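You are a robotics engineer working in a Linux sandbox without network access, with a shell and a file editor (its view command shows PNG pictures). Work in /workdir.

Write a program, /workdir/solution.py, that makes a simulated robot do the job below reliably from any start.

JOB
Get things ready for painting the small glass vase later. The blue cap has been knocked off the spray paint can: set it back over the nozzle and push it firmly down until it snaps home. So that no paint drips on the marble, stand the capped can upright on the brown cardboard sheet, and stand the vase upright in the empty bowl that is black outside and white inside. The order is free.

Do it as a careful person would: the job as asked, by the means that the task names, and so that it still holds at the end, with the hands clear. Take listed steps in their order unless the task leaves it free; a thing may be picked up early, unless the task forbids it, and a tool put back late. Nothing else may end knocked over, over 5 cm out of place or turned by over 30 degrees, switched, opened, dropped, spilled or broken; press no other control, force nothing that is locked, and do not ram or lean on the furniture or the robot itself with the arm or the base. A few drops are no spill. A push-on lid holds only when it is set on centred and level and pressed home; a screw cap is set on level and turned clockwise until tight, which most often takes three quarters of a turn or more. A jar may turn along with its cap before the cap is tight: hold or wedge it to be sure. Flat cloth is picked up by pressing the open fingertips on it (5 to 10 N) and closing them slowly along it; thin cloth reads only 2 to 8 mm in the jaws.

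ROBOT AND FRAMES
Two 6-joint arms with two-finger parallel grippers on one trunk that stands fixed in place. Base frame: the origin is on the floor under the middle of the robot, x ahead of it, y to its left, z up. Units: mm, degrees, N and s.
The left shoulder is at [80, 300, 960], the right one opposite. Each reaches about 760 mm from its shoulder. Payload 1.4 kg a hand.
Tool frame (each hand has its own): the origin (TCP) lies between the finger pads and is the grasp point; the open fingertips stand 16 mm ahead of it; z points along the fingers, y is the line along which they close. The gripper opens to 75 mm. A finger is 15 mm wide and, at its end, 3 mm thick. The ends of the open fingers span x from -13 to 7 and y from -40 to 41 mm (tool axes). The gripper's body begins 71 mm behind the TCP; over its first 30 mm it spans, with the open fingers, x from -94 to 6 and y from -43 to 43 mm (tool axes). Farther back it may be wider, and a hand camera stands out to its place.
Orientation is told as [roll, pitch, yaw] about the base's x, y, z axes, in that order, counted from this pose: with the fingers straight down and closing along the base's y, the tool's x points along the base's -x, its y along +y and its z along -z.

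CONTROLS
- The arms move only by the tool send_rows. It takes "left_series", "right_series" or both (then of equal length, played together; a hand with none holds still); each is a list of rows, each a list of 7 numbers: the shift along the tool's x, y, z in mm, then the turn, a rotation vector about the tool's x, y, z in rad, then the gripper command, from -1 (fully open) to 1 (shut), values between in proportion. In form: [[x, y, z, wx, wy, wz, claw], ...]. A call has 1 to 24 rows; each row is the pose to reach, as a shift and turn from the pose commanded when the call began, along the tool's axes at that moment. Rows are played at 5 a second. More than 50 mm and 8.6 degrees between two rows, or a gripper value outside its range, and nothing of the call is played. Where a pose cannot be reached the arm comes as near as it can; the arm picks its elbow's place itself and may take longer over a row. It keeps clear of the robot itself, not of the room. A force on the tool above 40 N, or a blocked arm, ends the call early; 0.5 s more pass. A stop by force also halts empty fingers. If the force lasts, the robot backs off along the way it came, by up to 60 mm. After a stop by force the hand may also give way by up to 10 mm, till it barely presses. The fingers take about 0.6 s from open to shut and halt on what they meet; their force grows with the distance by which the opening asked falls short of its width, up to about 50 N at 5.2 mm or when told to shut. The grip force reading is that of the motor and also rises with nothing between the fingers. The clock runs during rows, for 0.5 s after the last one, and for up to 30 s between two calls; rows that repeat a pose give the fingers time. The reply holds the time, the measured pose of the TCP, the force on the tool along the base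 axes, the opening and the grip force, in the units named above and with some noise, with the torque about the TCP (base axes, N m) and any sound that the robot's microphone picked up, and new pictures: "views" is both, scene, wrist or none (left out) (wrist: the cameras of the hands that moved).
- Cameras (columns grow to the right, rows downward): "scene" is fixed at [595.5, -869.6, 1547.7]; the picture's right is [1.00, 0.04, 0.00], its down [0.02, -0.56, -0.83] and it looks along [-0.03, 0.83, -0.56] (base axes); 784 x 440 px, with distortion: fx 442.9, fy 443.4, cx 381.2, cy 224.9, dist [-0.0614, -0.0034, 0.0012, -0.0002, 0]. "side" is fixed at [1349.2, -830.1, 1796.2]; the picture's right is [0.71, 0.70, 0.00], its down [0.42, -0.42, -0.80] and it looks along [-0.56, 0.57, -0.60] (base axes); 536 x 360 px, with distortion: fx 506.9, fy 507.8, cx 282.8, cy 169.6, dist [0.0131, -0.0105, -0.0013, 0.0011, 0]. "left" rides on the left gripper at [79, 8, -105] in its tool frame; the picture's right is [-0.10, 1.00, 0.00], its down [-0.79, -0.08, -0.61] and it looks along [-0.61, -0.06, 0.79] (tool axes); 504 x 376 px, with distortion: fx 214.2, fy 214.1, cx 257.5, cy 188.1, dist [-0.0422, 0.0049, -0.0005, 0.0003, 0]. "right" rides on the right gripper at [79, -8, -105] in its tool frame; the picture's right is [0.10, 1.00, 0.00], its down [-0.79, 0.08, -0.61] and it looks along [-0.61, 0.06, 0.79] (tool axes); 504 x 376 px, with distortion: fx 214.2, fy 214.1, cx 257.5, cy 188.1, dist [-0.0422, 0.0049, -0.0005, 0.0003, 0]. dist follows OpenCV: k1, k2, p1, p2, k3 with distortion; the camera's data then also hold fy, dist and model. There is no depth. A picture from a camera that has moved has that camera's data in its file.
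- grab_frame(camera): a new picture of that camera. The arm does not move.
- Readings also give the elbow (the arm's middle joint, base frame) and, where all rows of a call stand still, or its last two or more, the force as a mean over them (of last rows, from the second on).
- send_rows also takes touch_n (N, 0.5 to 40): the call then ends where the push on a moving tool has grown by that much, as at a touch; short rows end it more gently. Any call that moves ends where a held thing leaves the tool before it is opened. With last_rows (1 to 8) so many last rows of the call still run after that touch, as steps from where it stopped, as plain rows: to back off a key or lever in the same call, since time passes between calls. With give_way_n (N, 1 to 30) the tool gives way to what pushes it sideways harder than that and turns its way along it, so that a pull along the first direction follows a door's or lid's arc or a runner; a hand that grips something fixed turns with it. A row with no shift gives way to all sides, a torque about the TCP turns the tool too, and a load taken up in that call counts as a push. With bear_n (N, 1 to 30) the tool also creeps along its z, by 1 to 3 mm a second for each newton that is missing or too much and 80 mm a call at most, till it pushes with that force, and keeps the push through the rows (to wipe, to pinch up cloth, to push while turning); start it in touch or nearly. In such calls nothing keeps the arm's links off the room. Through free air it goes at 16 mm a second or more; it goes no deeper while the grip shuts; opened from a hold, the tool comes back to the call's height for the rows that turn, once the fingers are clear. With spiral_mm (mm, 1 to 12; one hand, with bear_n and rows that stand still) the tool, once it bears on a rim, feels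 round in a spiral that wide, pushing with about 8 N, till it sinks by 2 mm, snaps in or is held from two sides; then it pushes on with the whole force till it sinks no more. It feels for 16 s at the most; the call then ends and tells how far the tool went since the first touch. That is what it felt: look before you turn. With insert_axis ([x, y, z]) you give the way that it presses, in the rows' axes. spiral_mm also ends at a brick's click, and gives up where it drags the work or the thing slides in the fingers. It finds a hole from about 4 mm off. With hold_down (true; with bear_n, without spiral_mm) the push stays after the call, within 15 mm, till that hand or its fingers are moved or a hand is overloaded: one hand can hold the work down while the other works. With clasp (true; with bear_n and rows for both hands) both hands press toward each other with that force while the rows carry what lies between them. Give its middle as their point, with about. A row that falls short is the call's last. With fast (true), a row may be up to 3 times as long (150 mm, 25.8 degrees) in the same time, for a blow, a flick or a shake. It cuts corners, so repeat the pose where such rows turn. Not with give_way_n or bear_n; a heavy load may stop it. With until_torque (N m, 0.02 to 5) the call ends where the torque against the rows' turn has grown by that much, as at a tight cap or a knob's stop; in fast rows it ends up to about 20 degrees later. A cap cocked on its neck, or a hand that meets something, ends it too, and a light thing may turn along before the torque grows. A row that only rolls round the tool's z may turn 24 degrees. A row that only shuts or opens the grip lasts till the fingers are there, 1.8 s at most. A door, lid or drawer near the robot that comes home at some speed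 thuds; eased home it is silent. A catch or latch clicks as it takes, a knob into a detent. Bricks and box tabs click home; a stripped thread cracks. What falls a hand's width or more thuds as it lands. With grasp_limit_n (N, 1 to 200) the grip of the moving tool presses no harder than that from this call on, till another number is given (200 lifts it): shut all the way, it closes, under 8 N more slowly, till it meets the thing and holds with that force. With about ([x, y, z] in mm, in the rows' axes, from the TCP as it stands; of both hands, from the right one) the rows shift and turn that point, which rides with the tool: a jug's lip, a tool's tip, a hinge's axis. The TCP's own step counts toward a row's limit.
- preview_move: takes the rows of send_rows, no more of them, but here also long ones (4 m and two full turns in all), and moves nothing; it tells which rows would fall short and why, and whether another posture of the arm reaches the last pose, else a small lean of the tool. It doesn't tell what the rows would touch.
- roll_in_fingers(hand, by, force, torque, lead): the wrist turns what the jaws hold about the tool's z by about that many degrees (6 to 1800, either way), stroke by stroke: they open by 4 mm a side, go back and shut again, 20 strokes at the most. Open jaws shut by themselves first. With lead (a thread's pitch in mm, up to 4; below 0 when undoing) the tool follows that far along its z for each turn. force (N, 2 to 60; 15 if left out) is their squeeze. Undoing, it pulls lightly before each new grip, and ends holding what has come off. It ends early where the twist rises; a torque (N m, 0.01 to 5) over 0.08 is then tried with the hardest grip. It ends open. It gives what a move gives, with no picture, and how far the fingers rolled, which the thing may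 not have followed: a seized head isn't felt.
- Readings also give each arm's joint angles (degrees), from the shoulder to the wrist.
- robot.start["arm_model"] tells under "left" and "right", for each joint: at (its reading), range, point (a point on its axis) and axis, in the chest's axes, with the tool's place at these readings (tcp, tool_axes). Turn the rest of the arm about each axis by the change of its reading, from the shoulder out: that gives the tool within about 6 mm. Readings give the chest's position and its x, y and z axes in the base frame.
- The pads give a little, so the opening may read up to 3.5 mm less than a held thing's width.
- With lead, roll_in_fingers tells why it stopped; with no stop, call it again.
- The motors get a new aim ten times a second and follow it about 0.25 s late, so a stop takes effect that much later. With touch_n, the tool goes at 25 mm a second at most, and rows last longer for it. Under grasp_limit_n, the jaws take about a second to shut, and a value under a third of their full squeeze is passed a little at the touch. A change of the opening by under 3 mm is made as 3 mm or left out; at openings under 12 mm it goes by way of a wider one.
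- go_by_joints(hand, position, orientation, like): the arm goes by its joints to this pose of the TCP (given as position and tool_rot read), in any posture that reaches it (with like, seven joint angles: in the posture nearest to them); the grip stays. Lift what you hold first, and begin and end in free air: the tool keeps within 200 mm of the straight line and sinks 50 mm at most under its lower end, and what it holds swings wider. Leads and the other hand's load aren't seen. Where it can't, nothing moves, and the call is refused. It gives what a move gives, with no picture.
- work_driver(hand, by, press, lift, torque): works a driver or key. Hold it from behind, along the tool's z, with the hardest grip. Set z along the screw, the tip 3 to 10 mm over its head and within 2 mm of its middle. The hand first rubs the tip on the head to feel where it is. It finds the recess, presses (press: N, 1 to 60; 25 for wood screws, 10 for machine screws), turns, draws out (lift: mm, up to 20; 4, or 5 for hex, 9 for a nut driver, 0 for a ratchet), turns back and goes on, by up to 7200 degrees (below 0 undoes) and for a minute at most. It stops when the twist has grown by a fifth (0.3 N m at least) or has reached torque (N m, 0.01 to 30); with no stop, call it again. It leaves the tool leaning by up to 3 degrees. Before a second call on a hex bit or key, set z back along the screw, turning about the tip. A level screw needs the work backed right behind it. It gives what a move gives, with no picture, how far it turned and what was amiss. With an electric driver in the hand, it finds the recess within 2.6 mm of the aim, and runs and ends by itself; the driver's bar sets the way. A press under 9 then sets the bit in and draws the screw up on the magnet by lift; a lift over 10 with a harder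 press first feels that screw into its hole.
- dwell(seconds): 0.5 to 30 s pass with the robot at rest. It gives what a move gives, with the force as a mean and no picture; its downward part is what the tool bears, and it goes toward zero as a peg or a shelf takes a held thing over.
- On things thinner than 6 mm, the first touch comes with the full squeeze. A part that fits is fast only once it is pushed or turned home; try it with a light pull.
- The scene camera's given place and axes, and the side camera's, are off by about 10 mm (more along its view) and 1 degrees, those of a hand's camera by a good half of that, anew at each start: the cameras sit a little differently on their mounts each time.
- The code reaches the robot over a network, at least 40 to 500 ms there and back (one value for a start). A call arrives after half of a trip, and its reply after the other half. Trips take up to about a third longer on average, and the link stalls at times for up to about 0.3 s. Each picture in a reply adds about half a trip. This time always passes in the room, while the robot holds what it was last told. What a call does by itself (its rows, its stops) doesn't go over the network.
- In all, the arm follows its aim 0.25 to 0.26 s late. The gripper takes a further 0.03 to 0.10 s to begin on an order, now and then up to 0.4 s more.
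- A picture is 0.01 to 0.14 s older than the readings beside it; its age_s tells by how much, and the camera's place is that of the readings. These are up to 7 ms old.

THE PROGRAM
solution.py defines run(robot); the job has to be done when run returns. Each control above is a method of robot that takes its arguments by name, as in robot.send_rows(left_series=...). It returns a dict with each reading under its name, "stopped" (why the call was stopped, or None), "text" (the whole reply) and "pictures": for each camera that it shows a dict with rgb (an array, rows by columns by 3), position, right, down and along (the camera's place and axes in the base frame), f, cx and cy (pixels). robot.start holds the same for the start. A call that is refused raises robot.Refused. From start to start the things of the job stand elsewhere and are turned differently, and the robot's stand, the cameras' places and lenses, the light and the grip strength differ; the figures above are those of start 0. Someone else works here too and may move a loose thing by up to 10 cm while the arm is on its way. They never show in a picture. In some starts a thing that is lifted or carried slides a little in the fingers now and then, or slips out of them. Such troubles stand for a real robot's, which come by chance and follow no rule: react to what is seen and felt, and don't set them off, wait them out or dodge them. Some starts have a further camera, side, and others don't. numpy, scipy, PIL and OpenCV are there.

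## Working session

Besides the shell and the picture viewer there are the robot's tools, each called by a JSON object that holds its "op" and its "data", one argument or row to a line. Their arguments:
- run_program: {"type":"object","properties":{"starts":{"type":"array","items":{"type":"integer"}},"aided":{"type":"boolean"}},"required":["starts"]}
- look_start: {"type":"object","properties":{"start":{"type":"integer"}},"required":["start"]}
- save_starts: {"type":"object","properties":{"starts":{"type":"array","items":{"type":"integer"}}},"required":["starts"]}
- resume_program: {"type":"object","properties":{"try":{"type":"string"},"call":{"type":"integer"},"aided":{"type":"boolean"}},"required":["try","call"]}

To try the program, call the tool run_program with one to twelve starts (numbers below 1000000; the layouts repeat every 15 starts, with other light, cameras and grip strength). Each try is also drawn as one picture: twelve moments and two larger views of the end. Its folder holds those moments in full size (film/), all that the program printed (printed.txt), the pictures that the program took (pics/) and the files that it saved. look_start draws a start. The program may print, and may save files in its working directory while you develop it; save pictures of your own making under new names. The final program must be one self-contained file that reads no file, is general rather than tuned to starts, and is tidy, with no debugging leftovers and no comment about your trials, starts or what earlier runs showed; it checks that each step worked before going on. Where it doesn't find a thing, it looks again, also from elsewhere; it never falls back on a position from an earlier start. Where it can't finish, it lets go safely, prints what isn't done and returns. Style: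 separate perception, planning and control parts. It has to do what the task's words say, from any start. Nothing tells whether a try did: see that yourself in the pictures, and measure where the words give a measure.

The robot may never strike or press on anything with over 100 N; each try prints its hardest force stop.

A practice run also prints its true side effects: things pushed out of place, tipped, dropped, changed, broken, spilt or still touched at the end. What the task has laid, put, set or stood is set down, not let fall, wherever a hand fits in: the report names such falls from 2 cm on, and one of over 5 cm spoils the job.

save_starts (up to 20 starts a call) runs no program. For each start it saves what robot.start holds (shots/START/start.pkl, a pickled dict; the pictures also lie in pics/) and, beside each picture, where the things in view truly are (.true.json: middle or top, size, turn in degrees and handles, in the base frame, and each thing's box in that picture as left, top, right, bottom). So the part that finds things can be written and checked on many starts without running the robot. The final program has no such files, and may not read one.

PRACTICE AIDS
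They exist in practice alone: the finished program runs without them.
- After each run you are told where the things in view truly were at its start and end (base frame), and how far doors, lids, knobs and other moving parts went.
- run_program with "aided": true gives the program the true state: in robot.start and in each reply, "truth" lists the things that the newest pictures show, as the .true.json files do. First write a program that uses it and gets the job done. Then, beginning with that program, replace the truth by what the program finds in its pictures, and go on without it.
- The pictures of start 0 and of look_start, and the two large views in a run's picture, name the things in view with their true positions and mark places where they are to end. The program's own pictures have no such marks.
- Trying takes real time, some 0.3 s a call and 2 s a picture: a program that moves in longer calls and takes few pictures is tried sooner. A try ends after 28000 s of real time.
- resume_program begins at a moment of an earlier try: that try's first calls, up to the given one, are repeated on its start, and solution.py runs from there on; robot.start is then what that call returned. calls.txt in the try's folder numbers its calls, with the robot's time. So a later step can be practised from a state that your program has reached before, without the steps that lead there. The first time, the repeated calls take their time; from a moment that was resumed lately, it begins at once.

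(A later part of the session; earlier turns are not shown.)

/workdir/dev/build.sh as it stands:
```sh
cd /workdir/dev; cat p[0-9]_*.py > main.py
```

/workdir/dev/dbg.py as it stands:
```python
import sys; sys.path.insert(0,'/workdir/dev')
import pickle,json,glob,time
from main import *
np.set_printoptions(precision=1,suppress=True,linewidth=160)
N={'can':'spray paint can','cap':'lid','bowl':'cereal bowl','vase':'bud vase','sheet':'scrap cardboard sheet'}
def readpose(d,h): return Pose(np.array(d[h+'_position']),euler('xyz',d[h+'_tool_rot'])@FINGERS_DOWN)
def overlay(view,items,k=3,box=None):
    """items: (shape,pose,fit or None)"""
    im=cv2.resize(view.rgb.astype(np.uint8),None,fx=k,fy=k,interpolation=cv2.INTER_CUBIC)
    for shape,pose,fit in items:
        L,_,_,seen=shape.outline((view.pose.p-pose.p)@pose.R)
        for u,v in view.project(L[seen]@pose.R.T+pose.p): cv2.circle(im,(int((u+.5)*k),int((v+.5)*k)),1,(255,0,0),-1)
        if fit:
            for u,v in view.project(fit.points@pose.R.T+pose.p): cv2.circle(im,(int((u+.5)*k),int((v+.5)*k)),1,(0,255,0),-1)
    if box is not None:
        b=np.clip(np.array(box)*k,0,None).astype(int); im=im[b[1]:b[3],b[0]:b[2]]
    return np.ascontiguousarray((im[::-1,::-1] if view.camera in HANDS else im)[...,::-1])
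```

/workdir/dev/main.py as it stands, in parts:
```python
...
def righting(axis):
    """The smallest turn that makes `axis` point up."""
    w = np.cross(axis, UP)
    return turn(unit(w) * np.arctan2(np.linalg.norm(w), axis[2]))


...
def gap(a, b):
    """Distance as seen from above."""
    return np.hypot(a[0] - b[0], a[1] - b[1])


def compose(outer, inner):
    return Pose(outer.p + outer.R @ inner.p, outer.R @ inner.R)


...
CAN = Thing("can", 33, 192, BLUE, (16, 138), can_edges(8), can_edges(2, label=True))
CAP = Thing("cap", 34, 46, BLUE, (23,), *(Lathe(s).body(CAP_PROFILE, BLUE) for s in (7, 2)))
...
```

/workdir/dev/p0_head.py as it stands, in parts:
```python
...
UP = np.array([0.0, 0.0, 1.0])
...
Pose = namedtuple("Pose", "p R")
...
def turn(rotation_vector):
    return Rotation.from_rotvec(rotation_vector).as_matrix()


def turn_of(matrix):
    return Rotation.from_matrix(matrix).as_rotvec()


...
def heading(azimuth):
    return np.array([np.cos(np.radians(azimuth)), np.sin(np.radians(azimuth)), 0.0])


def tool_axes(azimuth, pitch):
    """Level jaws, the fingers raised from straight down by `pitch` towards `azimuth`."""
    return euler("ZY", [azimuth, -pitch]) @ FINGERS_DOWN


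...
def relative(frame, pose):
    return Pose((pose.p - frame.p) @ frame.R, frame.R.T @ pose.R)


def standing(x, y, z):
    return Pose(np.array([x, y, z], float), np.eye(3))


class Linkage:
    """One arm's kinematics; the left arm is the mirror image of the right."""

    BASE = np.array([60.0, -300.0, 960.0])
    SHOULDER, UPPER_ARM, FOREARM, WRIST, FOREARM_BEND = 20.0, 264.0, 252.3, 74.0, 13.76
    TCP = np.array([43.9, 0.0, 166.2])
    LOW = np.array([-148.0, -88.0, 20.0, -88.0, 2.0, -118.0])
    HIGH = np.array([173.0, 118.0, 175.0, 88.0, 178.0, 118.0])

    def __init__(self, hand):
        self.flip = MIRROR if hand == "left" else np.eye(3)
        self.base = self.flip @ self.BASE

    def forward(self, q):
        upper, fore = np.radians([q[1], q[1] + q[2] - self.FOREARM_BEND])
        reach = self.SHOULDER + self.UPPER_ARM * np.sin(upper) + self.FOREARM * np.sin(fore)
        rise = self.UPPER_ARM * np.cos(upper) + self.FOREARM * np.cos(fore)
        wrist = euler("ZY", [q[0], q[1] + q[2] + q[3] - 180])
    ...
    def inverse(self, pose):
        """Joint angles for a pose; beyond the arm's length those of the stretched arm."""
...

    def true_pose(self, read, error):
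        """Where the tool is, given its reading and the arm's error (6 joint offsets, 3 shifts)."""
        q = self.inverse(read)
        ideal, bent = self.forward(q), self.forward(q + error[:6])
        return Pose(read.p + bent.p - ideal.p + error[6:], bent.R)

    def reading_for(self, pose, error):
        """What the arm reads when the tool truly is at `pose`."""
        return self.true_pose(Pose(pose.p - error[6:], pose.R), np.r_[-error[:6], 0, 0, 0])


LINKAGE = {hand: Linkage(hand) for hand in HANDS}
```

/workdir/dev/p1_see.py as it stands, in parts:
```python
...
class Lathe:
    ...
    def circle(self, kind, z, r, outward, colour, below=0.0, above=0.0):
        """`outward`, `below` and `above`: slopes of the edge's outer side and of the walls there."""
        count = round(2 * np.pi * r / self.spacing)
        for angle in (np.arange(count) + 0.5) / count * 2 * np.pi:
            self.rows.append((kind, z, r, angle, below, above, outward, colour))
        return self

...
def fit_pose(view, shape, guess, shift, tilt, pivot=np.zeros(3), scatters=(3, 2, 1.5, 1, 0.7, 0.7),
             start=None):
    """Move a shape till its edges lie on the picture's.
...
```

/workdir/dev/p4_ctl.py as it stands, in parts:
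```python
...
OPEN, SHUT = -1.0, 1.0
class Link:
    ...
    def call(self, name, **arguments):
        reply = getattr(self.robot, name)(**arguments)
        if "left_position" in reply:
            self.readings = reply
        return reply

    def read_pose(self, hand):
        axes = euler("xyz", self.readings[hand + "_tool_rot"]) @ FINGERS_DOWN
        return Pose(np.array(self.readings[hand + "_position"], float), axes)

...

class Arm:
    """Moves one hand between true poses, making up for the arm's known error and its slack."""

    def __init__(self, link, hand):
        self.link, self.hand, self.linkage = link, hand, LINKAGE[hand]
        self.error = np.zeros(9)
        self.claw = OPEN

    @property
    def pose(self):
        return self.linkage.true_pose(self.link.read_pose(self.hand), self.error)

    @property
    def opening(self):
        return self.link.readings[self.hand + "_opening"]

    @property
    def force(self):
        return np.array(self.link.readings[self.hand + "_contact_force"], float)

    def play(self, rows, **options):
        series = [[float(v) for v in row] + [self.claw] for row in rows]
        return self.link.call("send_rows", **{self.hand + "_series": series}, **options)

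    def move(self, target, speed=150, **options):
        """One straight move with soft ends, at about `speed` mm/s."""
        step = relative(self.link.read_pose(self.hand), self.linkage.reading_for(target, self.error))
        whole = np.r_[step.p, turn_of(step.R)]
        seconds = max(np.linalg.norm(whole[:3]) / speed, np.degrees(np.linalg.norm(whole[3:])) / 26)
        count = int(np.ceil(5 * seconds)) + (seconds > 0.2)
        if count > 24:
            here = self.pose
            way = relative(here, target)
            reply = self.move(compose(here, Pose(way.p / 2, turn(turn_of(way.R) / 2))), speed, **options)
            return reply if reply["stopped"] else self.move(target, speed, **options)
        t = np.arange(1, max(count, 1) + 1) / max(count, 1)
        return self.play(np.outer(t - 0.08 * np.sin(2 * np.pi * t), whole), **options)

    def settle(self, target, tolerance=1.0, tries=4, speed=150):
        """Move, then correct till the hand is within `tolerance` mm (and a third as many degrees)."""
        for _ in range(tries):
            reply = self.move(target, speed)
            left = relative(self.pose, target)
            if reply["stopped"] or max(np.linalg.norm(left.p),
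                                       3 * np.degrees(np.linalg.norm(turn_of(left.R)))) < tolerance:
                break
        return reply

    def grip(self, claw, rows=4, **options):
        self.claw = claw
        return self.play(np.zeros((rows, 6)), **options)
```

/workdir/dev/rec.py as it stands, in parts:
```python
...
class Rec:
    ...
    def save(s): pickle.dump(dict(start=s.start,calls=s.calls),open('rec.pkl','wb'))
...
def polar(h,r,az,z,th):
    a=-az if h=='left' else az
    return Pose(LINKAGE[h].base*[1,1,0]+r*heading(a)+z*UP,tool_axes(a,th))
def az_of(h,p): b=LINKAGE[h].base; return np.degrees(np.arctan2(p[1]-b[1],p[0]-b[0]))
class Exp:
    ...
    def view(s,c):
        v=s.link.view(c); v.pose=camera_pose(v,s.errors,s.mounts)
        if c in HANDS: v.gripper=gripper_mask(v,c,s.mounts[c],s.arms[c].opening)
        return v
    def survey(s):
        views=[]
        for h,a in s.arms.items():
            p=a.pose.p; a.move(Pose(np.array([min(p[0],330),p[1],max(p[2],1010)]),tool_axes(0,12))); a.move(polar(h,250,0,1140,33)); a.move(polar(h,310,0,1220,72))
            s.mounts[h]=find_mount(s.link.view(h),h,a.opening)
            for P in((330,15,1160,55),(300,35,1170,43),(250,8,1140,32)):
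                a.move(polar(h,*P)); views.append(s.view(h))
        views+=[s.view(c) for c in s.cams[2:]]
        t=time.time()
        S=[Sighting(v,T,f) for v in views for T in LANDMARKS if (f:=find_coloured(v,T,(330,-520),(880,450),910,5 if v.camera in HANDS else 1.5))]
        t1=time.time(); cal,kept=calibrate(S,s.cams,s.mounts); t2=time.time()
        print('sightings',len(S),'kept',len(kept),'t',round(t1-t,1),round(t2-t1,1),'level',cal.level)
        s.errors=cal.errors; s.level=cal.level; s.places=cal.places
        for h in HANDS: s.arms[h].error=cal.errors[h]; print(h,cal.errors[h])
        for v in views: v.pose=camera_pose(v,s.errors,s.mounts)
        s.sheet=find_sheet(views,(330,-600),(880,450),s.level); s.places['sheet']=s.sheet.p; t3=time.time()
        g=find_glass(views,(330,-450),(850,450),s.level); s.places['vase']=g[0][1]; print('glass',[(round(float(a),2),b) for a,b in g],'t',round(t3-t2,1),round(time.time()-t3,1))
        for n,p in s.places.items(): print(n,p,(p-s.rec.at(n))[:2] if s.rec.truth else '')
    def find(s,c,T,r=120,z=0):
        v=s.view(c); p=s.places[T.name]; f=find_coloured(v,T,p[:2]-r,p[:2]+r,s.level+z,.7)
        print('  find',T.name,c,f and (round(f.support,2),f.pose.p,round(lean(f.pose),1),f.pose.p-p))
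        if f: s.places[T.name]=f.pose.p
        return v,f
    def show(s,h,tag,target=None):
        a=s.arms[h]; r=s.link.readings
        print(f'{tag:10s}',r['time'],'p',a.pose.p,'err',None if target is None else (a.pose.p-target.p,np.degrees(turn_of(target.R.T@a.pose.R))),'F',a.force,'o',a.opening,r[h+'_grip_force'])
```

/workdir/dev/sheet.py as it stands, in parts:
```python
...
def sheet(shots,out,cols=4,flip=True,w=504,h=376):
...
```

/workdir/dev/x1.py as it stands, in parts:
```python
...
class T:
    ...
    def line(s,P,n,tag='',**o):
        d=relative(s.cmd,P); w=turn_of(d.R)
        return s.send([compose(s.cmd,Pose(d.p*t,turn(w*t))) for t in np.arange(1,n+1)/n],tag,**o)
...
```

{"op": "run_program", "data": {
  "starts": [2],
  "aided": true
}}

```text
start 2: the program ran to its end; ended at 48 s after 35 calls; force stops 0; side effects: none; picture: runs/008_start2/film.png
truly, at the start (base frame, mm): spray paint can middle [604.0, -118.0, 998.0], turned 162.0 degrees; spray card top [602.0, -376.0, 913.0], turned -179.0 degrees; bud vase middle [523.0, 183.0, 968.0], turned -102.0 degrees; cereal bowl middle [685.0, 194.0, 944.0], turned 51.0 degrees; scrap cardboard sheet middle [602.0, -376.0, 912.0], turned -179.0 degrees; lid middle [570.0, -20.0, 933.0], turned -90.0 degrees; spray button middle [604.0, -118.0, 1096.0], slid to -0.0 (shut 0.0, open 3.0); left pot cupboard door middle [502.0, 381.0, 484.0], turned to 0.0 degrees (shut 0.0, open 108.0)
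truly, at the end (base frame, mm): spray paint can middle [604.0, -118.0, 998.0], turned 162.0 degrees; spray card top [602.0, -376.0, 913.0], turned -179.0 degrees; bud vase middle [523.0, 183.0, 968.0], turned -102.0 degrees; cereal bowl middle [685.0, 194.0, 944.0], turned 51.0 degrees; scrap cardboard sheet middle [602.0, -376.0, 912.0], turned -179.0 degrees; clay plant pot middle [830.0, 400.0, 969.0], turned -90.0 degrees; lid middle [570.0, -20.0, 933.0], turned -90.0 degrees; spray button middle [604.0, -118.0, 1096.0], slid to -0.0 (shut 0.0, open 3.0)
truly, parts that move: spray button slides from 0 (shut) to 3 (open) mm: -0 at the start, -0 to -0 on the way, -0 at the end; left pot cupboard door turns from 0 (shut) to 108 (open) degrees: 0 at the start, 0 to 0 on the way, 0 at the end
 d [-57.7  -1.6 -63.6] dq [-0.   4.3  3.   9.   0.3  0.1] F [ 2.2  0.  13.8] 
      rot lag 16.3 pos lag 85.9
F14      19.0 m [538.2 318.7 918.4] d [-62.3  -1.7 -67.4] dq [-0.   4.6  3.3  9.5  0.3  0.1] F [-3.5 -1.1 12.3] 
      rot lag 17.4 pos lag 91.8
F15      19.9 m [538.  319.3 918.1] d [-67.3  -2.6 -71.3] dq [ 0.   5.   3.4 10.4  0.2 -0. ] F [ 2.5  1.8 15.5] 
      rot lag 18.8 pos lag 98.1
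F16      20.7 m [537.8 318.5 917.7] d [-72.3  -2.  -74.9] dq [-0.1  5.3  3.5 11.2  0.2  0.1] F [-1.8 -0.8 14.1] 
      rot lag 20.1 pos lag 104.1
F17      21.7 m [537.8 319.3 917.6] d [-77.6  -3.  -78.7] dq [ 0.   5.6  3.9 11.8  0.3 -0. ] F [-2.2  0.7 15.3] 
      rot lag 21.3 pos lag 110.6
F18      22.5 m [537.5 320.  917.4] d [-82.6  -3.9 -82.2] dq [ 0.1  5.8  4.3 12.2  0.4  0.1] F [-3.2 -0.4 16.3] 
      rot lag 22.4 pos lag 116.7
F19      23.5 m [537.4 320.  917.2] d [-87.9  -4.1 -85.7] dq [ 0.1  6.2  4.5 13.   0.3  0. ] F [-2.6 -1.2 17.7] 
      rot lag 23.7 pos lag 122.8
   >> 23 24.8 ['stopped in row 1 (left hand): the arm was blocked (hand on something outside); the commanded pose is now the measured one']
F20      24.8 m [546.9 319.4 925. ] d [-102.8   -3.7  -97. ] dq [ 0.   6.6  5.2 15.7  0.4 -0.1] F [-0.1  0.1 -0.1] stopped in row 1 (left hand): the arm was blocked (hand on something o
      rot lag 0.0 pos lag 0.0
goto     27.6 m [539.8 319.8 992.7] d [0.2 0.2 7.3] dq [-0.  -0.8 -0.1 -0.1 -0.1 -0. ] F [ 3.9 -0.5 -0.9] 
touch    30.9 m [540.5 320.5 921.9] d [-0.5 -0.5 -6.9] dq [ 0.   0.7  0.3 -0.4 -0.1  0. ] F [0.5 0.5 2. ] 
   >> 28 34.6 ['stopped in row 13 (left hand): the arm was blocked (hand on something outside); the commanded pose is now the measured one']
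ramp20   34.6 m [545.8 320.9 924.7] d [-102.2   -4.4  -96. ] dq [ 0.1  6.8  4.7 16.2  0.4 -0. ] F [ 1.4 -0.5  1.2] stopped in row 13 (left hand): the arm was blocked (hand on something 
      rot lag 0.0 pos lag 0.0
goto     37.7 m [539.  320.1 991.2] d [ 1.  -0.1  8.8] dq [-0.  -0.9 -0.2 -0.2 -0.1  0. ] F [-4.4 -0.3 -3.7] 
touch    41.0 m [539.8 320.2 922.2] d [ 0.2 -0.2 -7.2] dq [-0.   0.9  0.2 -0.4 -0.1 -0. ] F [ 0.2 -0.3  1.3] 
ramp20 give 44.3 m [533.4 320.4 909.1] d [-90.4  -4.1 -79.9] dq [ 0.1  6.8  2.  16.7  0.3  0.1] F [-9.1 -1.1 26. ] 
      rot lag 25.5 pos lag 120.7
up       47.0 m [536.4 319.4 989.4] d [ 3.6  0.6 30.6] dq [-0.1  0.2 -6.8  5.6 -0.2 -0.1] F [-2.5  0.4 -3.2] 
goto     47.9 m [ 539.7  319.8 1009.3] d [0.3 0.2 0.7] dq [-0.1 -0.  -0.1  0.  -0.1  0. ] F [-1.6  0.8 -3.3]
```

```bash
cd /workdir; cat runs/008_start2/printed.txt | cut -c1-220 | head -24
```

```text
touch    7.8 m [541.4 319.5 921.7] d [-1.4  0.5 -6.7] dq [-0.2  0.7  0.3 -0.1 -0.4 -0.4] F [ 1.6 -0.2  4.4] 
F2       8.6 m [541.2 319.1 921.7] d [ -8.2   0.1 -11.5] dq [-0.1  0.7  0.5  1.4 -0.1  0. ] F [ 2.4 -0.2  4. ] 
      rot lag 2.6 pos lag 14.1
F3       9.5 m [541.1 319.1 921.4] d [-12.5  -0.1 -16.8] dq [-0.1  1.   0.8  2.   0.   0.1] F [-0.7  0.8  3.7] 
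      rot lag 3.8 pos lag 20.9
F4       10.3 m [540.9 319.4 921.2] d [-16.7  -0.6 -22.1] dq [0.  1.3 1.  2.8 0.1 0.1] F [ 3.1 -0.1  4.8] 
      rot lag 5.1 pos lag 27.7
F5       11.2 m [540.8 318.7 921.1] d [-21.1  -0.  -27.3] dq [-0.1  1.7  1.   3.7  0.1  0.1] F [ 1.9 -0.6  7.8] 
      rot lag 6.5 pos lag 34.5
F6       12.1 m [540.6 318.5 920.8] d [-25.5  -0.  -32.3] dq [-0.1  2.   1.3  4.3  0.   0. ] F [-3.7 -0.2  4.4] 
      rot lag 7.7 pos lag 41.1
F7       12.9 m [540.5 319.1 920.6] d [-30.   -0.8 -37.2] dq [-0.1  2.3  1.7  4.9  0.1  0.1] F [0.8 0.  7.6] 
      rot lag 8.9 pos lag 47.8
F8       13.8 m [540.1 318.9 920.4] d [-34.4  -0.8 -42. ] dq [-0.1  2.8  1.7  5.9  0.1  0.1] F [ 3.5 -0.5  8.7] 
      rot lag 10.3 pos lag 54.3
F9       14.6 m [539.8 319.4 920.2] d [-38.9  -1.5 -46.7] dq [0.  3.1 1.9 6.5 0.2 0. ] F [ 1.  -0.1  8.7] 
      rot lag 11.5 pos lag 60.8
F10      15.5 m [539.9 319.1 919.8] d [-43.9  -1.4 -51. ] dq [0.  3.1 2.9 6.4 0.3 0.1] F [-3.6  0.   7.6] 
      rot lag 12.3 pos lag 67.3
F11      16.3 m [539.9 319.5 919.7] d [-48.8  -1.9 -55.6] dq [0.  3.4 3.  7.3 0.2 0.1] F [ 1.4 -0.7 11. ] 
      rot lag 13.7 pos lag 74.0
F12      17.3 m [539.3 319.3 919.2] d [-53.2  -1.9 -59.6] dq [0.  3.9 2.9 8.3 0.3 0.1] F [-1.8  0.  12.2] 
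      rot lag 15.1 pos lag 79.9
F13      18.1 m [538.7 318.8 918.8] d [-57.7  -1.6 -63.6] dq [-0.   4.3  3.   9.   0.3  0.1] F [ 2.2  0.  13.8] 
```

```bash
cd /workdir/dev; python - <<'E'
import re
s=open('p0_head.py').read()
s=s.replace('''def standing(x, y, z):''','''def between(a, b, share):
    return Pose(a.p + share * (b.p - a.p), turn(share * turn_of(b.R @ a.R.T)) @ a.R)


def shifted(pose, by):
    return Pose(pose.p + by, pose.R)


def angle_between(a, b):
    return np.degrees(np.linalg.norm(turn_of(a.R.T @ b.R)))


def standing(x, y, z):''')
s=s.replace('''    HIGH = np.array([173.0, 118.0, 175.0, 88.0, 178.0, 118.0])
''','''    HIGH = np.array([173.0, 118.0, 175.0, 88.0, 178.0, 118.0])
    STIFFNESS = np.array([80.0, 80.0, 80.0, 10.0, 10.0, 10.0])  # N m per rad
''')
s=s.replace('''    def true_pose(self, read, error):''','''    def give(self, q, point, force):
        """Degrees by which the soft joints yield to `force` on `point` (tool frame)."""
        places = [pose.p + pose.R @ point for pose in map(self.forward, q + 0.01 * np.eye(7, 6))]
        levers = (np.array(places[:6]) - places[6]) / np.radians(0.01) / 1000
        return np.degrees(levers @ force / self.STIFFNESS)

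    def true_pose(self, read, error):''')
open('p0_head.py','w').write(s)
s=open('p4_ctl.py').read()
s=s[:s.index('class Arm:')]+'''class Arm:
    """Moves one hand between true poses, making up for its error, its friction and its load."""

    FRICTION = np.array([0.25, 0.55, 0.65, 0.75, 0.3, 0.25])  # degrees by which a joint trails

    def __init__(self, link, hand):
        self.link, self.hand, self.linkage = link, hand, LINKAGE[hand]
        self.error = np.zeros(9)
        self.claw = OPEN
        self.command = link.read_pose(hand)
        self.bias = np.zeros(6)
        self.load = (np.zeros(3), np.zeros(3))  # a point in the tool frame, and the force on it

    @property
    def pose(self):
        return self.linkage.true_pose(self.link.read_pose(self.hand), self.error)

    @property
    def joints(self):
        return self.linkage.inverse(self.link.read_pose(self.hand))

    @property
    def opening(self):
        return self.link.readings[self.hand + "_opening"]

    @property
    def force(self):
        return np.array(self.link.readings[self.hand + "_contact_force"], float)

    def joints_for(self, pose):
        return self.linkage.inverse(self.linkage.reading_for(pose, self.error))

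    def play(self, commands, **options):
        steps = [relative(self.command, command) for command in commands]
        series = [[*map(float, step.p), *map(float, turn_of(step.R)), self.claw] for step in steps]
        reply = self.link.call("send_rows", **{self.hand + "_series": series}, **options)
        self.command = self.link.read_pose(self.hand) if reply["stopped"] else commands[-1]
        return reply

    def move(self, target, speed=150, **options):
        """One straight move with soft ends, at about `speed` mm/s."""
        here = self.pose
        seconds = max(np.linalg.norm(target.p - here.p) / speed, angle_between(here, target) / 24)
        count = max(1, int(np.ceil(5 * seconds)) + (seconds > 0.2))
        if count > 22:
            reply = self.move(between(here, target, 0.5), speed, **options)
            return reply if reply["stopped"] else self.move(target, speed, **options)
        t = np.arange(1, count + 1) / count
        path = np.array([self.joints] + [self.joints_for(between(here, target, share))
                                         for share in t - 0.08 * np.sin(2 * np.pi * t)])
        lead = np.zeros(6)
        commands = []
        for before, q in zip(path, path[1:]):
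            lead = np.clip(lead + 10 * (q - before), -1, 1)
            commands.append(self.linkage.forward(
                q + self.bias + lead * self.FRICTION - self.linkage.give(q, *self.load)))
        self.lead, self.goal = lead, q
        while np.linalg.norm(commands[0].p - self.command.p) > 45 or angle_between(commands[0], self.command) > 8:
            commands.insert(0, between(self.command, commands[0], 0.5))
        return self.play(commands, **options)

    def grip(self, claw, rows=4, **options):
        self.claw = claw
        return self.play([self.command] * rows, **options)


'''
open('p4_ctl.py','w').write(s)
s=open('rec.py').read()
s=s.replace('''    def survey(s):
        views=[]
''','''    def survey(s):
        import os
        os.makedirs('/workdir/dev/cache',exist_ok=True)
        key='/workdir/dev/cache/%d_%d_%d.pkl'%tuple(np.round(np.array(s.rec.start['pictures']['scene']['position'])*10))
        if os.path.exists(key):
            s.errors,s.level,s.places,s.mounts,s.sheet=pickle.load(open(key,'rb'))
            for h,a in s.arms.items():
                p=a.pose.p; a.move(Pose(np.array([min(p[0],330),p[1],max(p[2],1010)]),tool_axes(0,12))); a.move(polar(h,250,8,1140,33)); a.error=s.errors[h]
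            return
        s.survey1(); pickle.dump((s.errors,s.level,s.places,s.mounts,s.sheet),open(key,'wb'))
    def survey1(s):
        views=[]
''')
open('rec.py','w').write(s)
E
sh build.sh; cat > x3.py <<'E'
import sys; sys.path.insert(0,'/workdir/dev')
from rec import *
def run(robot):
    e=Exp(robot); log=[]
    try: go(e,log)
    finally: e.rec.save(); pickle.dump(log,open('log.pkl','wb'))
def go(e,log):
    e.survey(); h='right'; a=e.arms[h]; th=70; H=112; rng=np.random.default_rng(0)
    def at(back,up=0,T='can'):
        p=e.places[T]; az=az_of(h,p); return Pose(p+(H+up)*UP-back*heading(az),tool_axes(az,th))
    def mv(t,speed=100,tag=None,dw=False):
        q0=a.joints; c0=a.linkage.inverse(a.command); r=a.move(t,speed); q1=a.joints; p1=a.pose
        if dw: e.link.call('dwell',seconds=1.0)
        log.append(dict(q0=q0,c0=c0,goal=a.goal,lead=a.lead,c1=a.linkage.inverse(a.command),q1=q1,q2=a.joints,load=a.load,give=a.linkage.give(q1,*a.load),err=p1.p-t.p,dw=dw,stopped=r['stopped'],F=a.force))
        if tag: e.show(h,tag,t)
    def wander(C,n):
        for k in range(n):
            t=shifted(C,rng.uniform(-1,1,3)*[35,35,20]); mv(t,60,dw=k%3==0); mv(t); mv(t,dw=k%3==1)
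            t=shifted(t,rng.normal(0,3,3)); mv(t); mv(t)
    mv(at(190,90)); wander(at(190,90),10); mv(at(170,90)); e.find(h,CAN)
    for back,up in((120,20),(75,0),(45,0),(-6,0)):
        t=at(back,up); mv(t,80,'move'); mv(t,80,'again'); v,f=e.find(h,CAN)
    a.grip(SHUT,6,grasp_limit_n=30); e.show(h,'grip')
    held=relative(a.pose,standing(*e.places['can'])); P=a.pose
    a.load=(held.p+held.R@(80*UP),-4*UP)
    t=shifted(P,50*UP); mv(t,40,'lift'); mv(t,40,'again'); mv(t,40,'again')
    v=e.view(h); print(e.rec.truth['spray paint can'])
    wander(shifted(P,60*UP-60*heading(70)),12)
    mv(shifted(P,20*UP),60,'over'); mv(shifted(P,20*UP),60,'over'); mv(shifted(P,-2*UP),20,'down')
    for w in(2,0): a.load=(a.load[0],-w*UP); mv(a.pose,20,'unload')
    a.grip(OPEN); e.show(h,'open'); mv(at(90),60,'back'); e.find(h,CAN); print(e.rec.truth['spray paint can'])
E
cp x3.py ../solution.py
```

```text
(no output)
```

{"op": "run_program", "data": {
  "starts": [2],
  "aided": true
}}

```text
start 2: the program ran to its end; ended at 250 s after 190 calls; force stops 0; side effects: none; picture: runs/009_start2/film.png
truly, at the start (base frame, mm): spray paint can middle [604.0, -118.0, 998.0], turned 162.0 degrees; spray card top [602.0, -376.0, 913.0], turned -179.0 degrees; bud vase middle [523.0, 183.0, 968.0], turned -102.0 degrees; cereal bowl middle [685.0, 194.0, 944.0], turned 51.0 degrees; scrap cardboard sheet middle [602.0, -376.0, 912.0], turned -179.0 degrees; lid middle [570.0, -20.0, 933.0], turned -90.0 degrees; spray button middle [604.0, -118.0, 1096.0], slid to -0.0 (shut 0.0, open 3.0); left pot cupboard door middle [502.0, 381.0, 484.0], turned to 0.0 degrees (shut 0.0, open 108.0)
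truly, at the end (base frame, mm): spray paint can middle [605.0, -118.0, 998.0], turned 162.0 degrees; spray card top [602.0, -376.0, 913.0], turned -179.0 degrees; bud vase middle [523.0, 183.0, 968.0], turned -102.0 degrees; cereal bowl middle [685.0, 194.0, 944.0], turned 51.0 degrees; spray button middle [605.0, -118.0, 1096.0], slid to -0.0 (shut 0.0, open 3.0); lid middle [570.0, -20.0, 933.0], turned -90.0 degrees; scrap cardboard sheet middle [602.0, -376.0, 912.0], turned -179.0 degrees
truly, parts that move: spray button slides from 0 (shut) to 3 (open) mm: -0 at the start, -0 to -0 on the way, -0 at the end; left pot cupboard door turns from 0 (shut) to 108 (open) degrees: 0 at the start, 0 to 0 on the way, 0 at the end
rray([ 1.2, -1.9, -0.1]))
move       145.7 p [ 571.8 -141.  1031.8] err (array([0.6, 0.4, 4. ]), array([-0.1, -0.8, -0.1])) F [-6.6 -2.5 -1.2] o 75.0 0.0
again      146.6 p [ 570.9 -141.5 1030. ] err (array([-0.3, -0.1,  2.2]), array([ 0.3, -0.3, -0.1])) F [-1.5 -0.8  0.1] o 75.0 0.1
  find can right (np.float64(0.91), array([ 613.9, -128.3,  915.9]), np.float64(0.5), array([-0.2, -0.2,  0.2]))
move       149.7 p [ 618.3 -127.  1028.9] err (array([-1.4, -0.4,  1. ]), array([0.1, 0.3, 0. ])) F [-6.1 -1.  -1.7] o 75.0 0.0
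again      150.5 p [ 619.1 -125.  1029.1] err (array([-0.6,  1.6,  1.1]), array([-0.1, -0.3, -0.1])) F [1.9 0.1 3.4] o 75.0 0.0
  find can right (np.float64(0.8), array([ 613.3, -129.9,  916.4]), np.float64(0.5), array([-0.6, -1.6,  0.5]))
grip       154.3 p [ 619.4 -125.9 1029.1] err None F [0.  0.  2.2] o 64.9 26.3
lift       156.8 p [ 620.2 -125.1 1074. ] err (array([ 0.8,  0.8, -5.1]), array([-0.1,  0.6, -0.1])) F [-1.1  0.1 -8.2] o 64.9 26.1
again      157.7 p [ 621.7 -126.  1076.1] err (array([ 2.4, -0.2, -3. ]), array([ 0.2, -0. ,  0.1])) F [ 6.   1.9 -2.4] o 64.9 26.4
again      158.5 p [ 619.3 -124.4 1073.5] err (array([-0.1,  1.5, -5.5]), array([-0.3,  0.6, -0. ])) F [ 3.1  0.5 -5.1] o 64.9 26.5
{'name': 'spray paint can', 'centre': [605.0, -117.0, 1040.0], 'size': [66.0, 66.0, 177.0], 'yaw': 162.0, 'tilt': 1, 'foot_top_z': [950.0, 1129.0]}
over       239.5 p [ 617.9 -125.5 1048.2] err (array([-1.5,  0.3, -0.8]), array([-0.2,  0.3,  0. ])) F [-0.3 -1.3 -1.2] o 64.9 26.2
over       240.4 p [ 620.6 -126.6 1051.2] err (array([ 1.3, -0.7,  2.1]), array([ 0.1, -0.4, -0. ])) F [-6.3 -2.2 -7.5] o 64.9 26.6
down       242.7 p [ 620.3 -123.9 1031.4] err (array([1. , 1.9, 4.4]), array([ 0.2, -1.1, -0. ])) F [3.5 0.5 0.3] o 64.9 25.8
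unload     243.5 p [ 620.3 -123.9 1030.6] err (array([-0.1,  0. , -0.8]), array([ 0. , -0.1, -0.2])) F [-0.9 -0.9 -2.9] o 64.9 26.2
unload     244.4 p [ 620.1 -123.7 1029.9] err (array([-0.2,  0.2, -0.7]), array([0.1, 0.1, 0.1])) F [5.1 0.7 1.6] o 64.9 26.1
open       246.0 p [ 620.  -123.7 1030. ] err None F [3.5 0.8 0.9] o 74.9 0.0
back       248.7 p [ 525.7 -157.4 1026. ] err (array([-1.6, -1. , -2.4]), array([0.1, 0.5, 0.1])) F [3.7 1.2 0.2] o 74.9 0.1
  find can right (np.float64(0.98), array([ 614.6, -127.4,  916. ]), np.float64(0.5), array([ 1.3,  2.5, -0.5]))
{'name': 'spray paint can', 'centre': [605.0, -118.0, 998.0], 'size': [66.0, 66.0, 177.0], 'yaw': 162.0, 'tilt': 0, 'foot_top_z': [910.0, 1087.0]}
```

```bash
cd /workdir; cat > dev/t11.py <<'E'
import sys; sys.path.insert(0,'/workdir/dev')
from rec import *
np.set_printoptions(precision=2,suppress=True,linewidth=180)
log=pickle.load(open(sys.argv[1]+'/log.pkl','rb'))
import matplotlib; matplotlib.use('Agg'); import matplotlib.pyplot as plt
fig,ax=plt.subplots(2,6,figsize=(20,8))
for row,ld in enumerate((False,True)):
    G=[l for l in log if bool(np.any(l['load'][1]))==ld]
    E=np.array([l['err'] for l in G]); 
    mv=np.array([l['q1']-l['q0'] for l in G]); off=np.array([l['c1']-l['q1']+l['give'] for l in G]); want=np.array([l['goal']-l['q0'] for l in G])
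    big=np.abs(want).max(1)>2
    print('loaded',ld,'n',len(G),'rms big',np.sqrt((E[big]**2).mean(0)),'mean',E[big].mean(0),'rms small',np.sqrt((E[~big]**2).mean(0)),'mean',E[~big].mean(0))
    print(' creep',np.abs([l['q2']-l['q1'] for l in G if l['dw']]).mean(0))
    for j in range(6):
        ax[row,j].scatter(np.arcsinh(want[:,j]/0.1),off[:,j],c=np.abs(mv[:,j])>0.08,cmap='bwr',s=12); ax[row,j].grid(); ax[row,j].set_title(f'q{j+1} loaded={ld}')
plt.tight_layout(); plt.savefig('pics/fric.png',dpi=70)
E
python dev/t11.py runs/009_start2
```

```text
Traceback (most recent call last):
  File "/workdir/dev/t11.py", line 5, in <module>
    import matplotlib; matplotlib.use('Agg'); import matplotlib.pyplot as plt
    ^^^^^^^^^^^^^^^^^
ModuleNotFoundError: No module named 'matplotlib'
```

```bash
cd /workdir; cat > dev/plot.py <<'E'
import numpy as np,cv2
def scatter(x,y,c=None,title='',size=(300,260),xl=None,yl=None,gx=None,gy=None):
    W,H=size; im=np.full((H,W,3),255,np.uint8); x=np.array(x);y=np.array(y)
    xl=xl or (x.min(),x.max()); yl=yl or (y.min(),y.max())
    X=lambda v:int(10+(v-xl[0])/(xl[1]-xl[0]+1e-9)*(W-20)); Y=lambda v:int(H-10-(v-yl[0])/(yl[1]-yl[0]+1e-9)*(H-30))
    for g in (gy if gy is not None else []): cv2.line(im,(0,Y(g)),(W,Y(g)),(200,200,200) if g else (90,90,90)); cv2.putText(im,'%g'%g,(0,Y(g)),0,.35,(0,0,0))
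    for g in (gx if gx is not None else []): cv2.line(im,(X(g),0),(X(g),H),(200,200,200) if g else (90,90,90))
    for i in range(len(x)): cv2.circle(im,(X(x[i]),Y(y[i])),2,(0,0,220) if c is None or c[i] else (220,60,0),-1)
    cv2.putText(im,title,(30,12),0,.45,(0,0,0)); cv2.rectangle(im,(0,0),(W-1,H-1),(0,0,0)); return im
E
cat > dev/t11.py <<'E'
import sys; sys.path.insert(0,'/workdir/dev')
from rec import *
from plot import scatter
np.set_printoptions(precision=2,suppress=True,linewidth=180)
log=pickle.load(open(sys.argv[1]+'/log.pkl','rb'))
rows=[]
for row,ld in enumerate((False,True)):
    G=[l for l in log if bool(np.any(l['load'][1]))==ld]
    E=np.array([l['err'] for l in G]); 
    mv=np.array([l['q1']-l['q0'] for l in G]); off=np.array([l['c1']-l['q1']+l['give'] for l in G]); want=np.array([l['goal']-l['q0'] for l in G])
    big=np.abs(want).max(1)>2
    print('loaded',ld,'n',len(G),'rms big',np.sqrt((E[big]**2).mean(0)),'mean',E[big].mean(0),'rms small',np.sqrt((E[~big]**2).mean(0)),'mean',E[~big].mean(0))
    print(' creep',np.abs([l['q2']-l['q1'] for l in G if l['dw']]).mean(0))
    rows.append(np.hstack([scatter(np.arcsinh(want[:,j]/0.1),off[:,j],np.abs(mv[:,j])>0.08,f'q{j+1} loaded={ld}',(250,260),(-6,6),(-2,2),[-3,0,3],[-1.5,-1,-.5,0,.5,1,1.5]) for j in range(6)]))
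cv2.imwrite('pics/fric.png',np.vstack(rows))
E
python dev/t11.py runs/009_start2
```

```text
loaded False n 62 rms big [1.22 0.97 2.32] mean [-0.63  0.13 -1.36] rms small [0.99 0.85 2.34] mean [-0.43 -0.04 -0.87]
 creep [0.06 0.01 0.03 0.03 0.1  0.04]
loaded True n 67 rms big [1.16 0.76 3.65] mean [ 0.19  0.06 -2.27] rms small [1.02 0.91 3.21] mean [ 0.13 -0.08 -1.87]
 creep [0.02 0.03 0.08 0.05 0.03 0.01]
```

View /workdir/pics/fric.png

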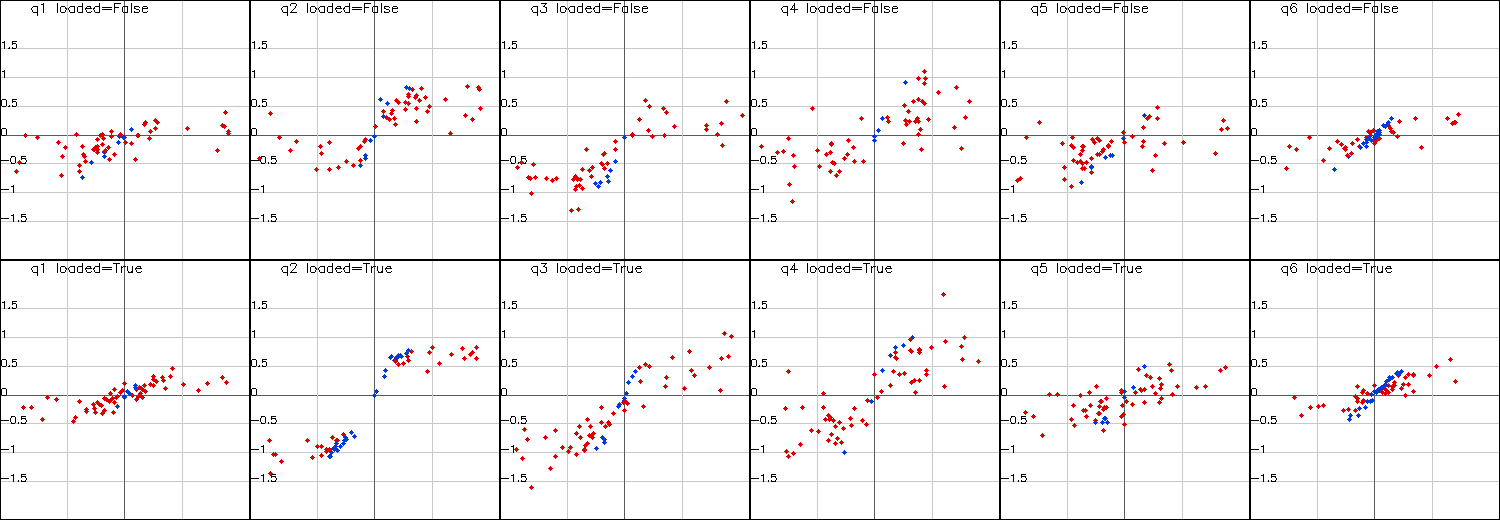

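```bash
cd /workdir/dev; python - <<'E'
s=open('p4_ctl.py').read()
s=s.replace('''    def grip(self, claw''','''    def settle(self, target, speed=150, across=1.2, height=3.0, tries=5):
        """Move, then correct till the hand is within the tolerances (mm) and about a degree."""
        for _ in range(tries):
            reply = self.move(target, speed)
            if reply["stopped"]:
                break
            self.bias += 0.25 * np.clip(self.goal - self.joints, -1, 1)
            here = self.pose
            if gap(here.p, target.p) < across and abs(here.p[2] - target.p[2]) < height and angle_between(here, target) < 1:
                break
        return reply

    def grip(self, claw''')
open('p4_ctl.py','w').write(s)
E
sh build.sh; cat > x4.py <<'E'
import sys; sys.path.insert(0,'/workdir/dev')
from rec import *
def run(robot):
    e=Exp(robot)
    try: go(e)
    finally: e.rec.save(); pickle.dump({h:(a.error,a.command,a.bias,a.claw,a.load) for h,a in e.arms.items()}|dict(errors=e.errors,level=e.level,places=e.places,mounts=e.mounts,sheet=e.sheet),open('state.pkl','wb'))
def go(e):
    e.survey(); h='right'; a=e.arms[h]
    def at(T,H,th,back=0,up=0):
        p=e.places[T]; az=az_of(h,p); return Pose(p+(H+up)*UP-back*heading(az),tool_axes(az,th))
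    def mv(t,speed=100,tag=None):
        a.settle(t,speed)
        if tag: e.show(h,tag,t)
    C=lambda b,u:at('can',112,65,b,u)
    mv(C(170,90)); e.find(h,CAN)
    for back,up in((120,20),(60,0),(-6,0)):
        mv(C(back,up),80); e.find(h,CAN)
    a.grip(SHUT,6,grasp_limit_n=30); held=relative(a.pose,standing(*e.places['can'])); z=e.places['can'][2]
    a.load=(held.p+held.R@(80*UP),-4*UP); mv(shifted(a.pose,40*UP),40,'lift')
    e.places['can']=np.r_[e.sheet.p[:2],z+3.5]; mv(C(-6,35),100,'carry'); a.move(C(-6,-4),20)
    for w in(2,0): a.load=(a.load[0],-w*UP); a.move(a.pose,20)
    a.grip(OPEN); mv(C(90,0),60); e.find(h,CAN,z=3.5); print(e.rec.truth['spray paint can']); mv(C(150,100))
    D=lambda b,u:at('cap',32,45,b,u)
    mv(D(150,150)); e.find(h,CAP)
    for back,up in((90,50),(50,12),(-6,0)):
        mv(D(back,up),80,'cap'); e.find(h,CAP)
    a.grip(SHUT,6,grasp_limit_n=12); e.show(h,'grip'); held=relative(a.pose,standing(*e.places['cap']))
    mv(shifted(a.pose,60*UP),60,'lift')
    v=e.view(h); f=fit_pose(v,CAP.fine,compose(a.pose,held),5,4,UP*25); print('in hand',f.support,f.pose.p-compose(a.pose,held).p,f.pose.R[:,2]*57.3,e.rec.truth['lid']); held=relative(a.pose,f.pose)
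    def cap_to(p):
        az=az_of(h,p); R=tool_axes(az,45); R=righting(R@held.R[:,2])@R; return Pose(p-R@held.p,R)
    mv(D(60,230)); p=e.places['can']
    def both():
        v=e.view(h); f=fit_pose(v,CAP.fine,compose(a.pose,held),2,2,UP*25); g=fit_pose(v,CAN.fine,standing(*e.places['can']),5,1,UP*130,scatters=(5,4,3,2,1.5,1,.7,.7))
        T=e.rec.truth; print('  both',f and (round(f.support,2),f.pose.p,f.pose.R[:2,2]*57.3),g and (round(g.support,2),g.pose.p,g.pose.R[:2,2]*57.3),'rel',f and g and relative(g.pose,f.pose).p,'true',e.rec.at('cap')-e.rec.at('can')+[0,0,88.5-23],T['lid'].get('tilt'))
        if g: e.places['can']=g.pose.p+g.pose.R[:,2]*150-150*UP
    mv(cap_to(p+205*UP-90*heading(az_of(h,p))),100,'near'); both()
    for z in(205,200,185,170,160,155,150,145):
        mv(cap_to(e.places['can']+z*UP),40,f'z{z}') if z>165 else (a.move(cap_to(e.places['can']+z*UP),20),e.show(h,f'z{z}',cap_to(e.places['can']+z*UP))); both()
    a.grip(OPEN); mv(shifted(a.pose,-80*heading(az_of(h,p))),60); e.view(h); print(e.rec.truth['lid'],e.rec.truth['spray paint can']); e.view('scene')
E
cp x4.py ../solution.py
```

```text
(no output)
```

{"op": "run_program", "data": {
  "starts": [4],
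  "aided": true
}}

```text
start 4: the program ran to its end; ended at 184 s after 126 calls; force stops 0; side effects: none; picture: runs/010_start4/film.png
truly, at the start (base frame, mm): spray paint can middle [531.0, -155.0, 998.0], turned -101.0 degrees; spray card top [545.0, -345.0, 913.0], turned 0.0 degrees; bud vase middle [561.0, 76.0, 968.0], turned 90.0 degrees; cereal bowl middle [548.0, 254.0, 944.0], turned 147.0 degrees; scrap cardboard sheet middle [545.0, -345.0, 912.0], turned 0.0 degrees; lid middle [470.0, -20.0, 933.0], turned -90.0 degrees; spray button middle [531.0, -155.0, 1096.0], slid to -0.0 (shut 0.0, open 3.0); left pot cupboard door middle [402.0, 381.0, 484.0], turned to 0.0 degrees (shut 0.0, open 108.0)
truly, at the end (base frame, mm): spray paint can middle [542.0, -344.0, 1002.0], turned -123.0 degrees; spray card top [545.0, -345.0, 913.0], turned 0.0 degrees; bud vase middle [561.0, 76.0, 968.0], turned 90.0 degrees; cereal bowl middle [548.0, 254.0, 944.0], turned 147.0 degrees; spray button middle [542.0, -344.0, 1100.0], slid to -0.0 (shut 0.0, open 3.0); lid middle [542.0, -344.0, 1092.0], turned -139.0 degrees; scrap cardboard sheet middle [545.0, -345.0, 912.0], turned 0.0 degrees; potting scoop middle [500.0, -700.0, 931.0], turned 0.0 degrees; top tool unit drawer middle [599.0, -567.0, 771.0], slid to 0.0 (shut 0.0, open 475.0); kitchen scale tare button middle [674.0, -685.0, 929.0], slid to -0.0 (shut 0.0, open 2.0); soil tub middle [880.0, -400.0, 957.0], turned -90.0 degrees
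truly, parts that move: spray button slides from 0 (shut) to 3 (open) mm: -0 at the start, -0 to -0 on the way, -0 at the end; left pot cupboard door turns from 0 (shut) to 108 (open) degrees: 0 at the start, 0 to 0 on the way, 0 at the end; top tool unit drawer slides from 0 (shut) to 475 (open) mm: 0 at the start, 0 to 0 on the way, 0 at the end; kitchen scale tare button slides from 0 (shut) to 2 (open) mm: -0 at the start, -0 to -0 on the way, -0 at the end
1149.4] err (array([ 0.6, -0.9,  1.6]), array([-0.1, -0.3,  0.1])) F [2.6 0.1 3.1] o 56.6 9.1
  both (np.float64(0.61), array([ 531.3, -349. , 1116.2]), array([0.3, 0.8])) None rel None true [ -3.    4.  201.5] 1
z185       163.0 p [ 539.6 -344.3 1130.9] err (array([ 0.5,  1. , -2. ]), array([-0.1,  0. , -0.1])) F [ 6.6 -0.8  3.6] o 63.4 15.3
  both (np.float64(0.98), array([ 530.4, -344. , 1098.1]), array([0.7, 0.3])) (np.float64(0.93), array([ 533.7, -347.4,  915.4]), array([0.1, 0.1])) rel [ -3.6   3.  182.7] true [ -4.    3.  182.5] 1
z170       165.7 p [ 541.5 -344.5 1116.3] err (array([ 0.8, -0.5, -2.1]), array([0.1, 0.3, 0.1])) F [ 5.3 -0.2  3.8] o 63.4 16.1
  both (np.float64(0.97), array([ 532. , -344.2, 1083.8]), array([1. , 0.2])) (np.float64(0.91), array([ 533.9, -347.4,  916. ]), array([-0. ,  0.1])) rel [ -1.8   3.  167.8] true [ -2.    3.  168.5] 0
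z160       168.5 p [ 541.1 -344.1 1107.7] err (array([ 0.6,  0. , -1.2]), array([0. , 0.3, 0. ])) F [ 5.1 -0.9  4.5] o 63.4 16.0
  both (np.float64(1.0), array([ 532.1, -343.9, 1075.5]), array([-0.1,  0.5])) (np.float64(0.92), array([ 534.2, -347.1,  916.1]), array([-0.2,  0.1])) rel [ -1.7   3.1 159.4] true [ -2.    4.  159.5] 0
z155       170.8 p [ 541.4 -345.2 1104.5] err (array([ 0.9, -1.3,  0.4]), array([ 0.1, -0.3, -0. ])) F [ 4.5 -1.2  2.9] o 63.4 16.3
  both (np.float64(0.91), array([ 532.3, -344.5, 1071.6]), array([0.1, 0.3])) (np.float64(0.93), array([ 533.8, -347. ,  916. ]), array([-0.1, -0. ])) rel [ -1.2   2.6 155.6] true [ -2.    3.  156.5] 1
z150       173.6 p [ 541.9 -344.6 1103.9] err (array([ 1.7, -0.6,  4.9]), array([ 0.1, -1.1,  0. ])) F [ 4.8 -0.8  5. ] o 63.4 15.9
  both (np.float64(0.95), array([ 533.2, -344.4, 1071. ]), array([-0.6,  0.3])) (np.float64(0.94), array([ 533.9, -346.9,  915.6]), array([-0.1, -0. ])) rel [ -0.4   2.5 155.4] true [ -1.    3.  156.5] 2
z145       176.6 p [ 542.1 -344.8 1103.9] err (array([ 1.9, -1. , 10.4]), array([ 0.1, -2.1,  0. ])) F [ 5.  -0.1  5.7] o 63.4 16.6
  both (np.float64(0.96), array([ 534.1, -344.7, 1070.9]), array([-1.6,  0.6])) (np.float64(0.94), array([ 534.2, -347.4,  915.3]), array([-0.2,  0.1])) rel [  0.4   2.4 155.6] true [ -1.    3.  156.5] 3
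{'name': 'lid', 'centre': [542.0, -344.0, 1092.0], 'size': [68.0, 68.0, 46.0], 'yaw': -139.0, 'tilt': 0, 'foot_top_z': [1069.0, 1115.0]} {'name': 'spray paint can', 'centre': [542.0, -344.0, 1002.0], 'size': [66.0, 66.0, 177.0], 'yaw': -123.0, 'tilt': 0, 'foot_top_z': [913.0, 1090.0]}
```

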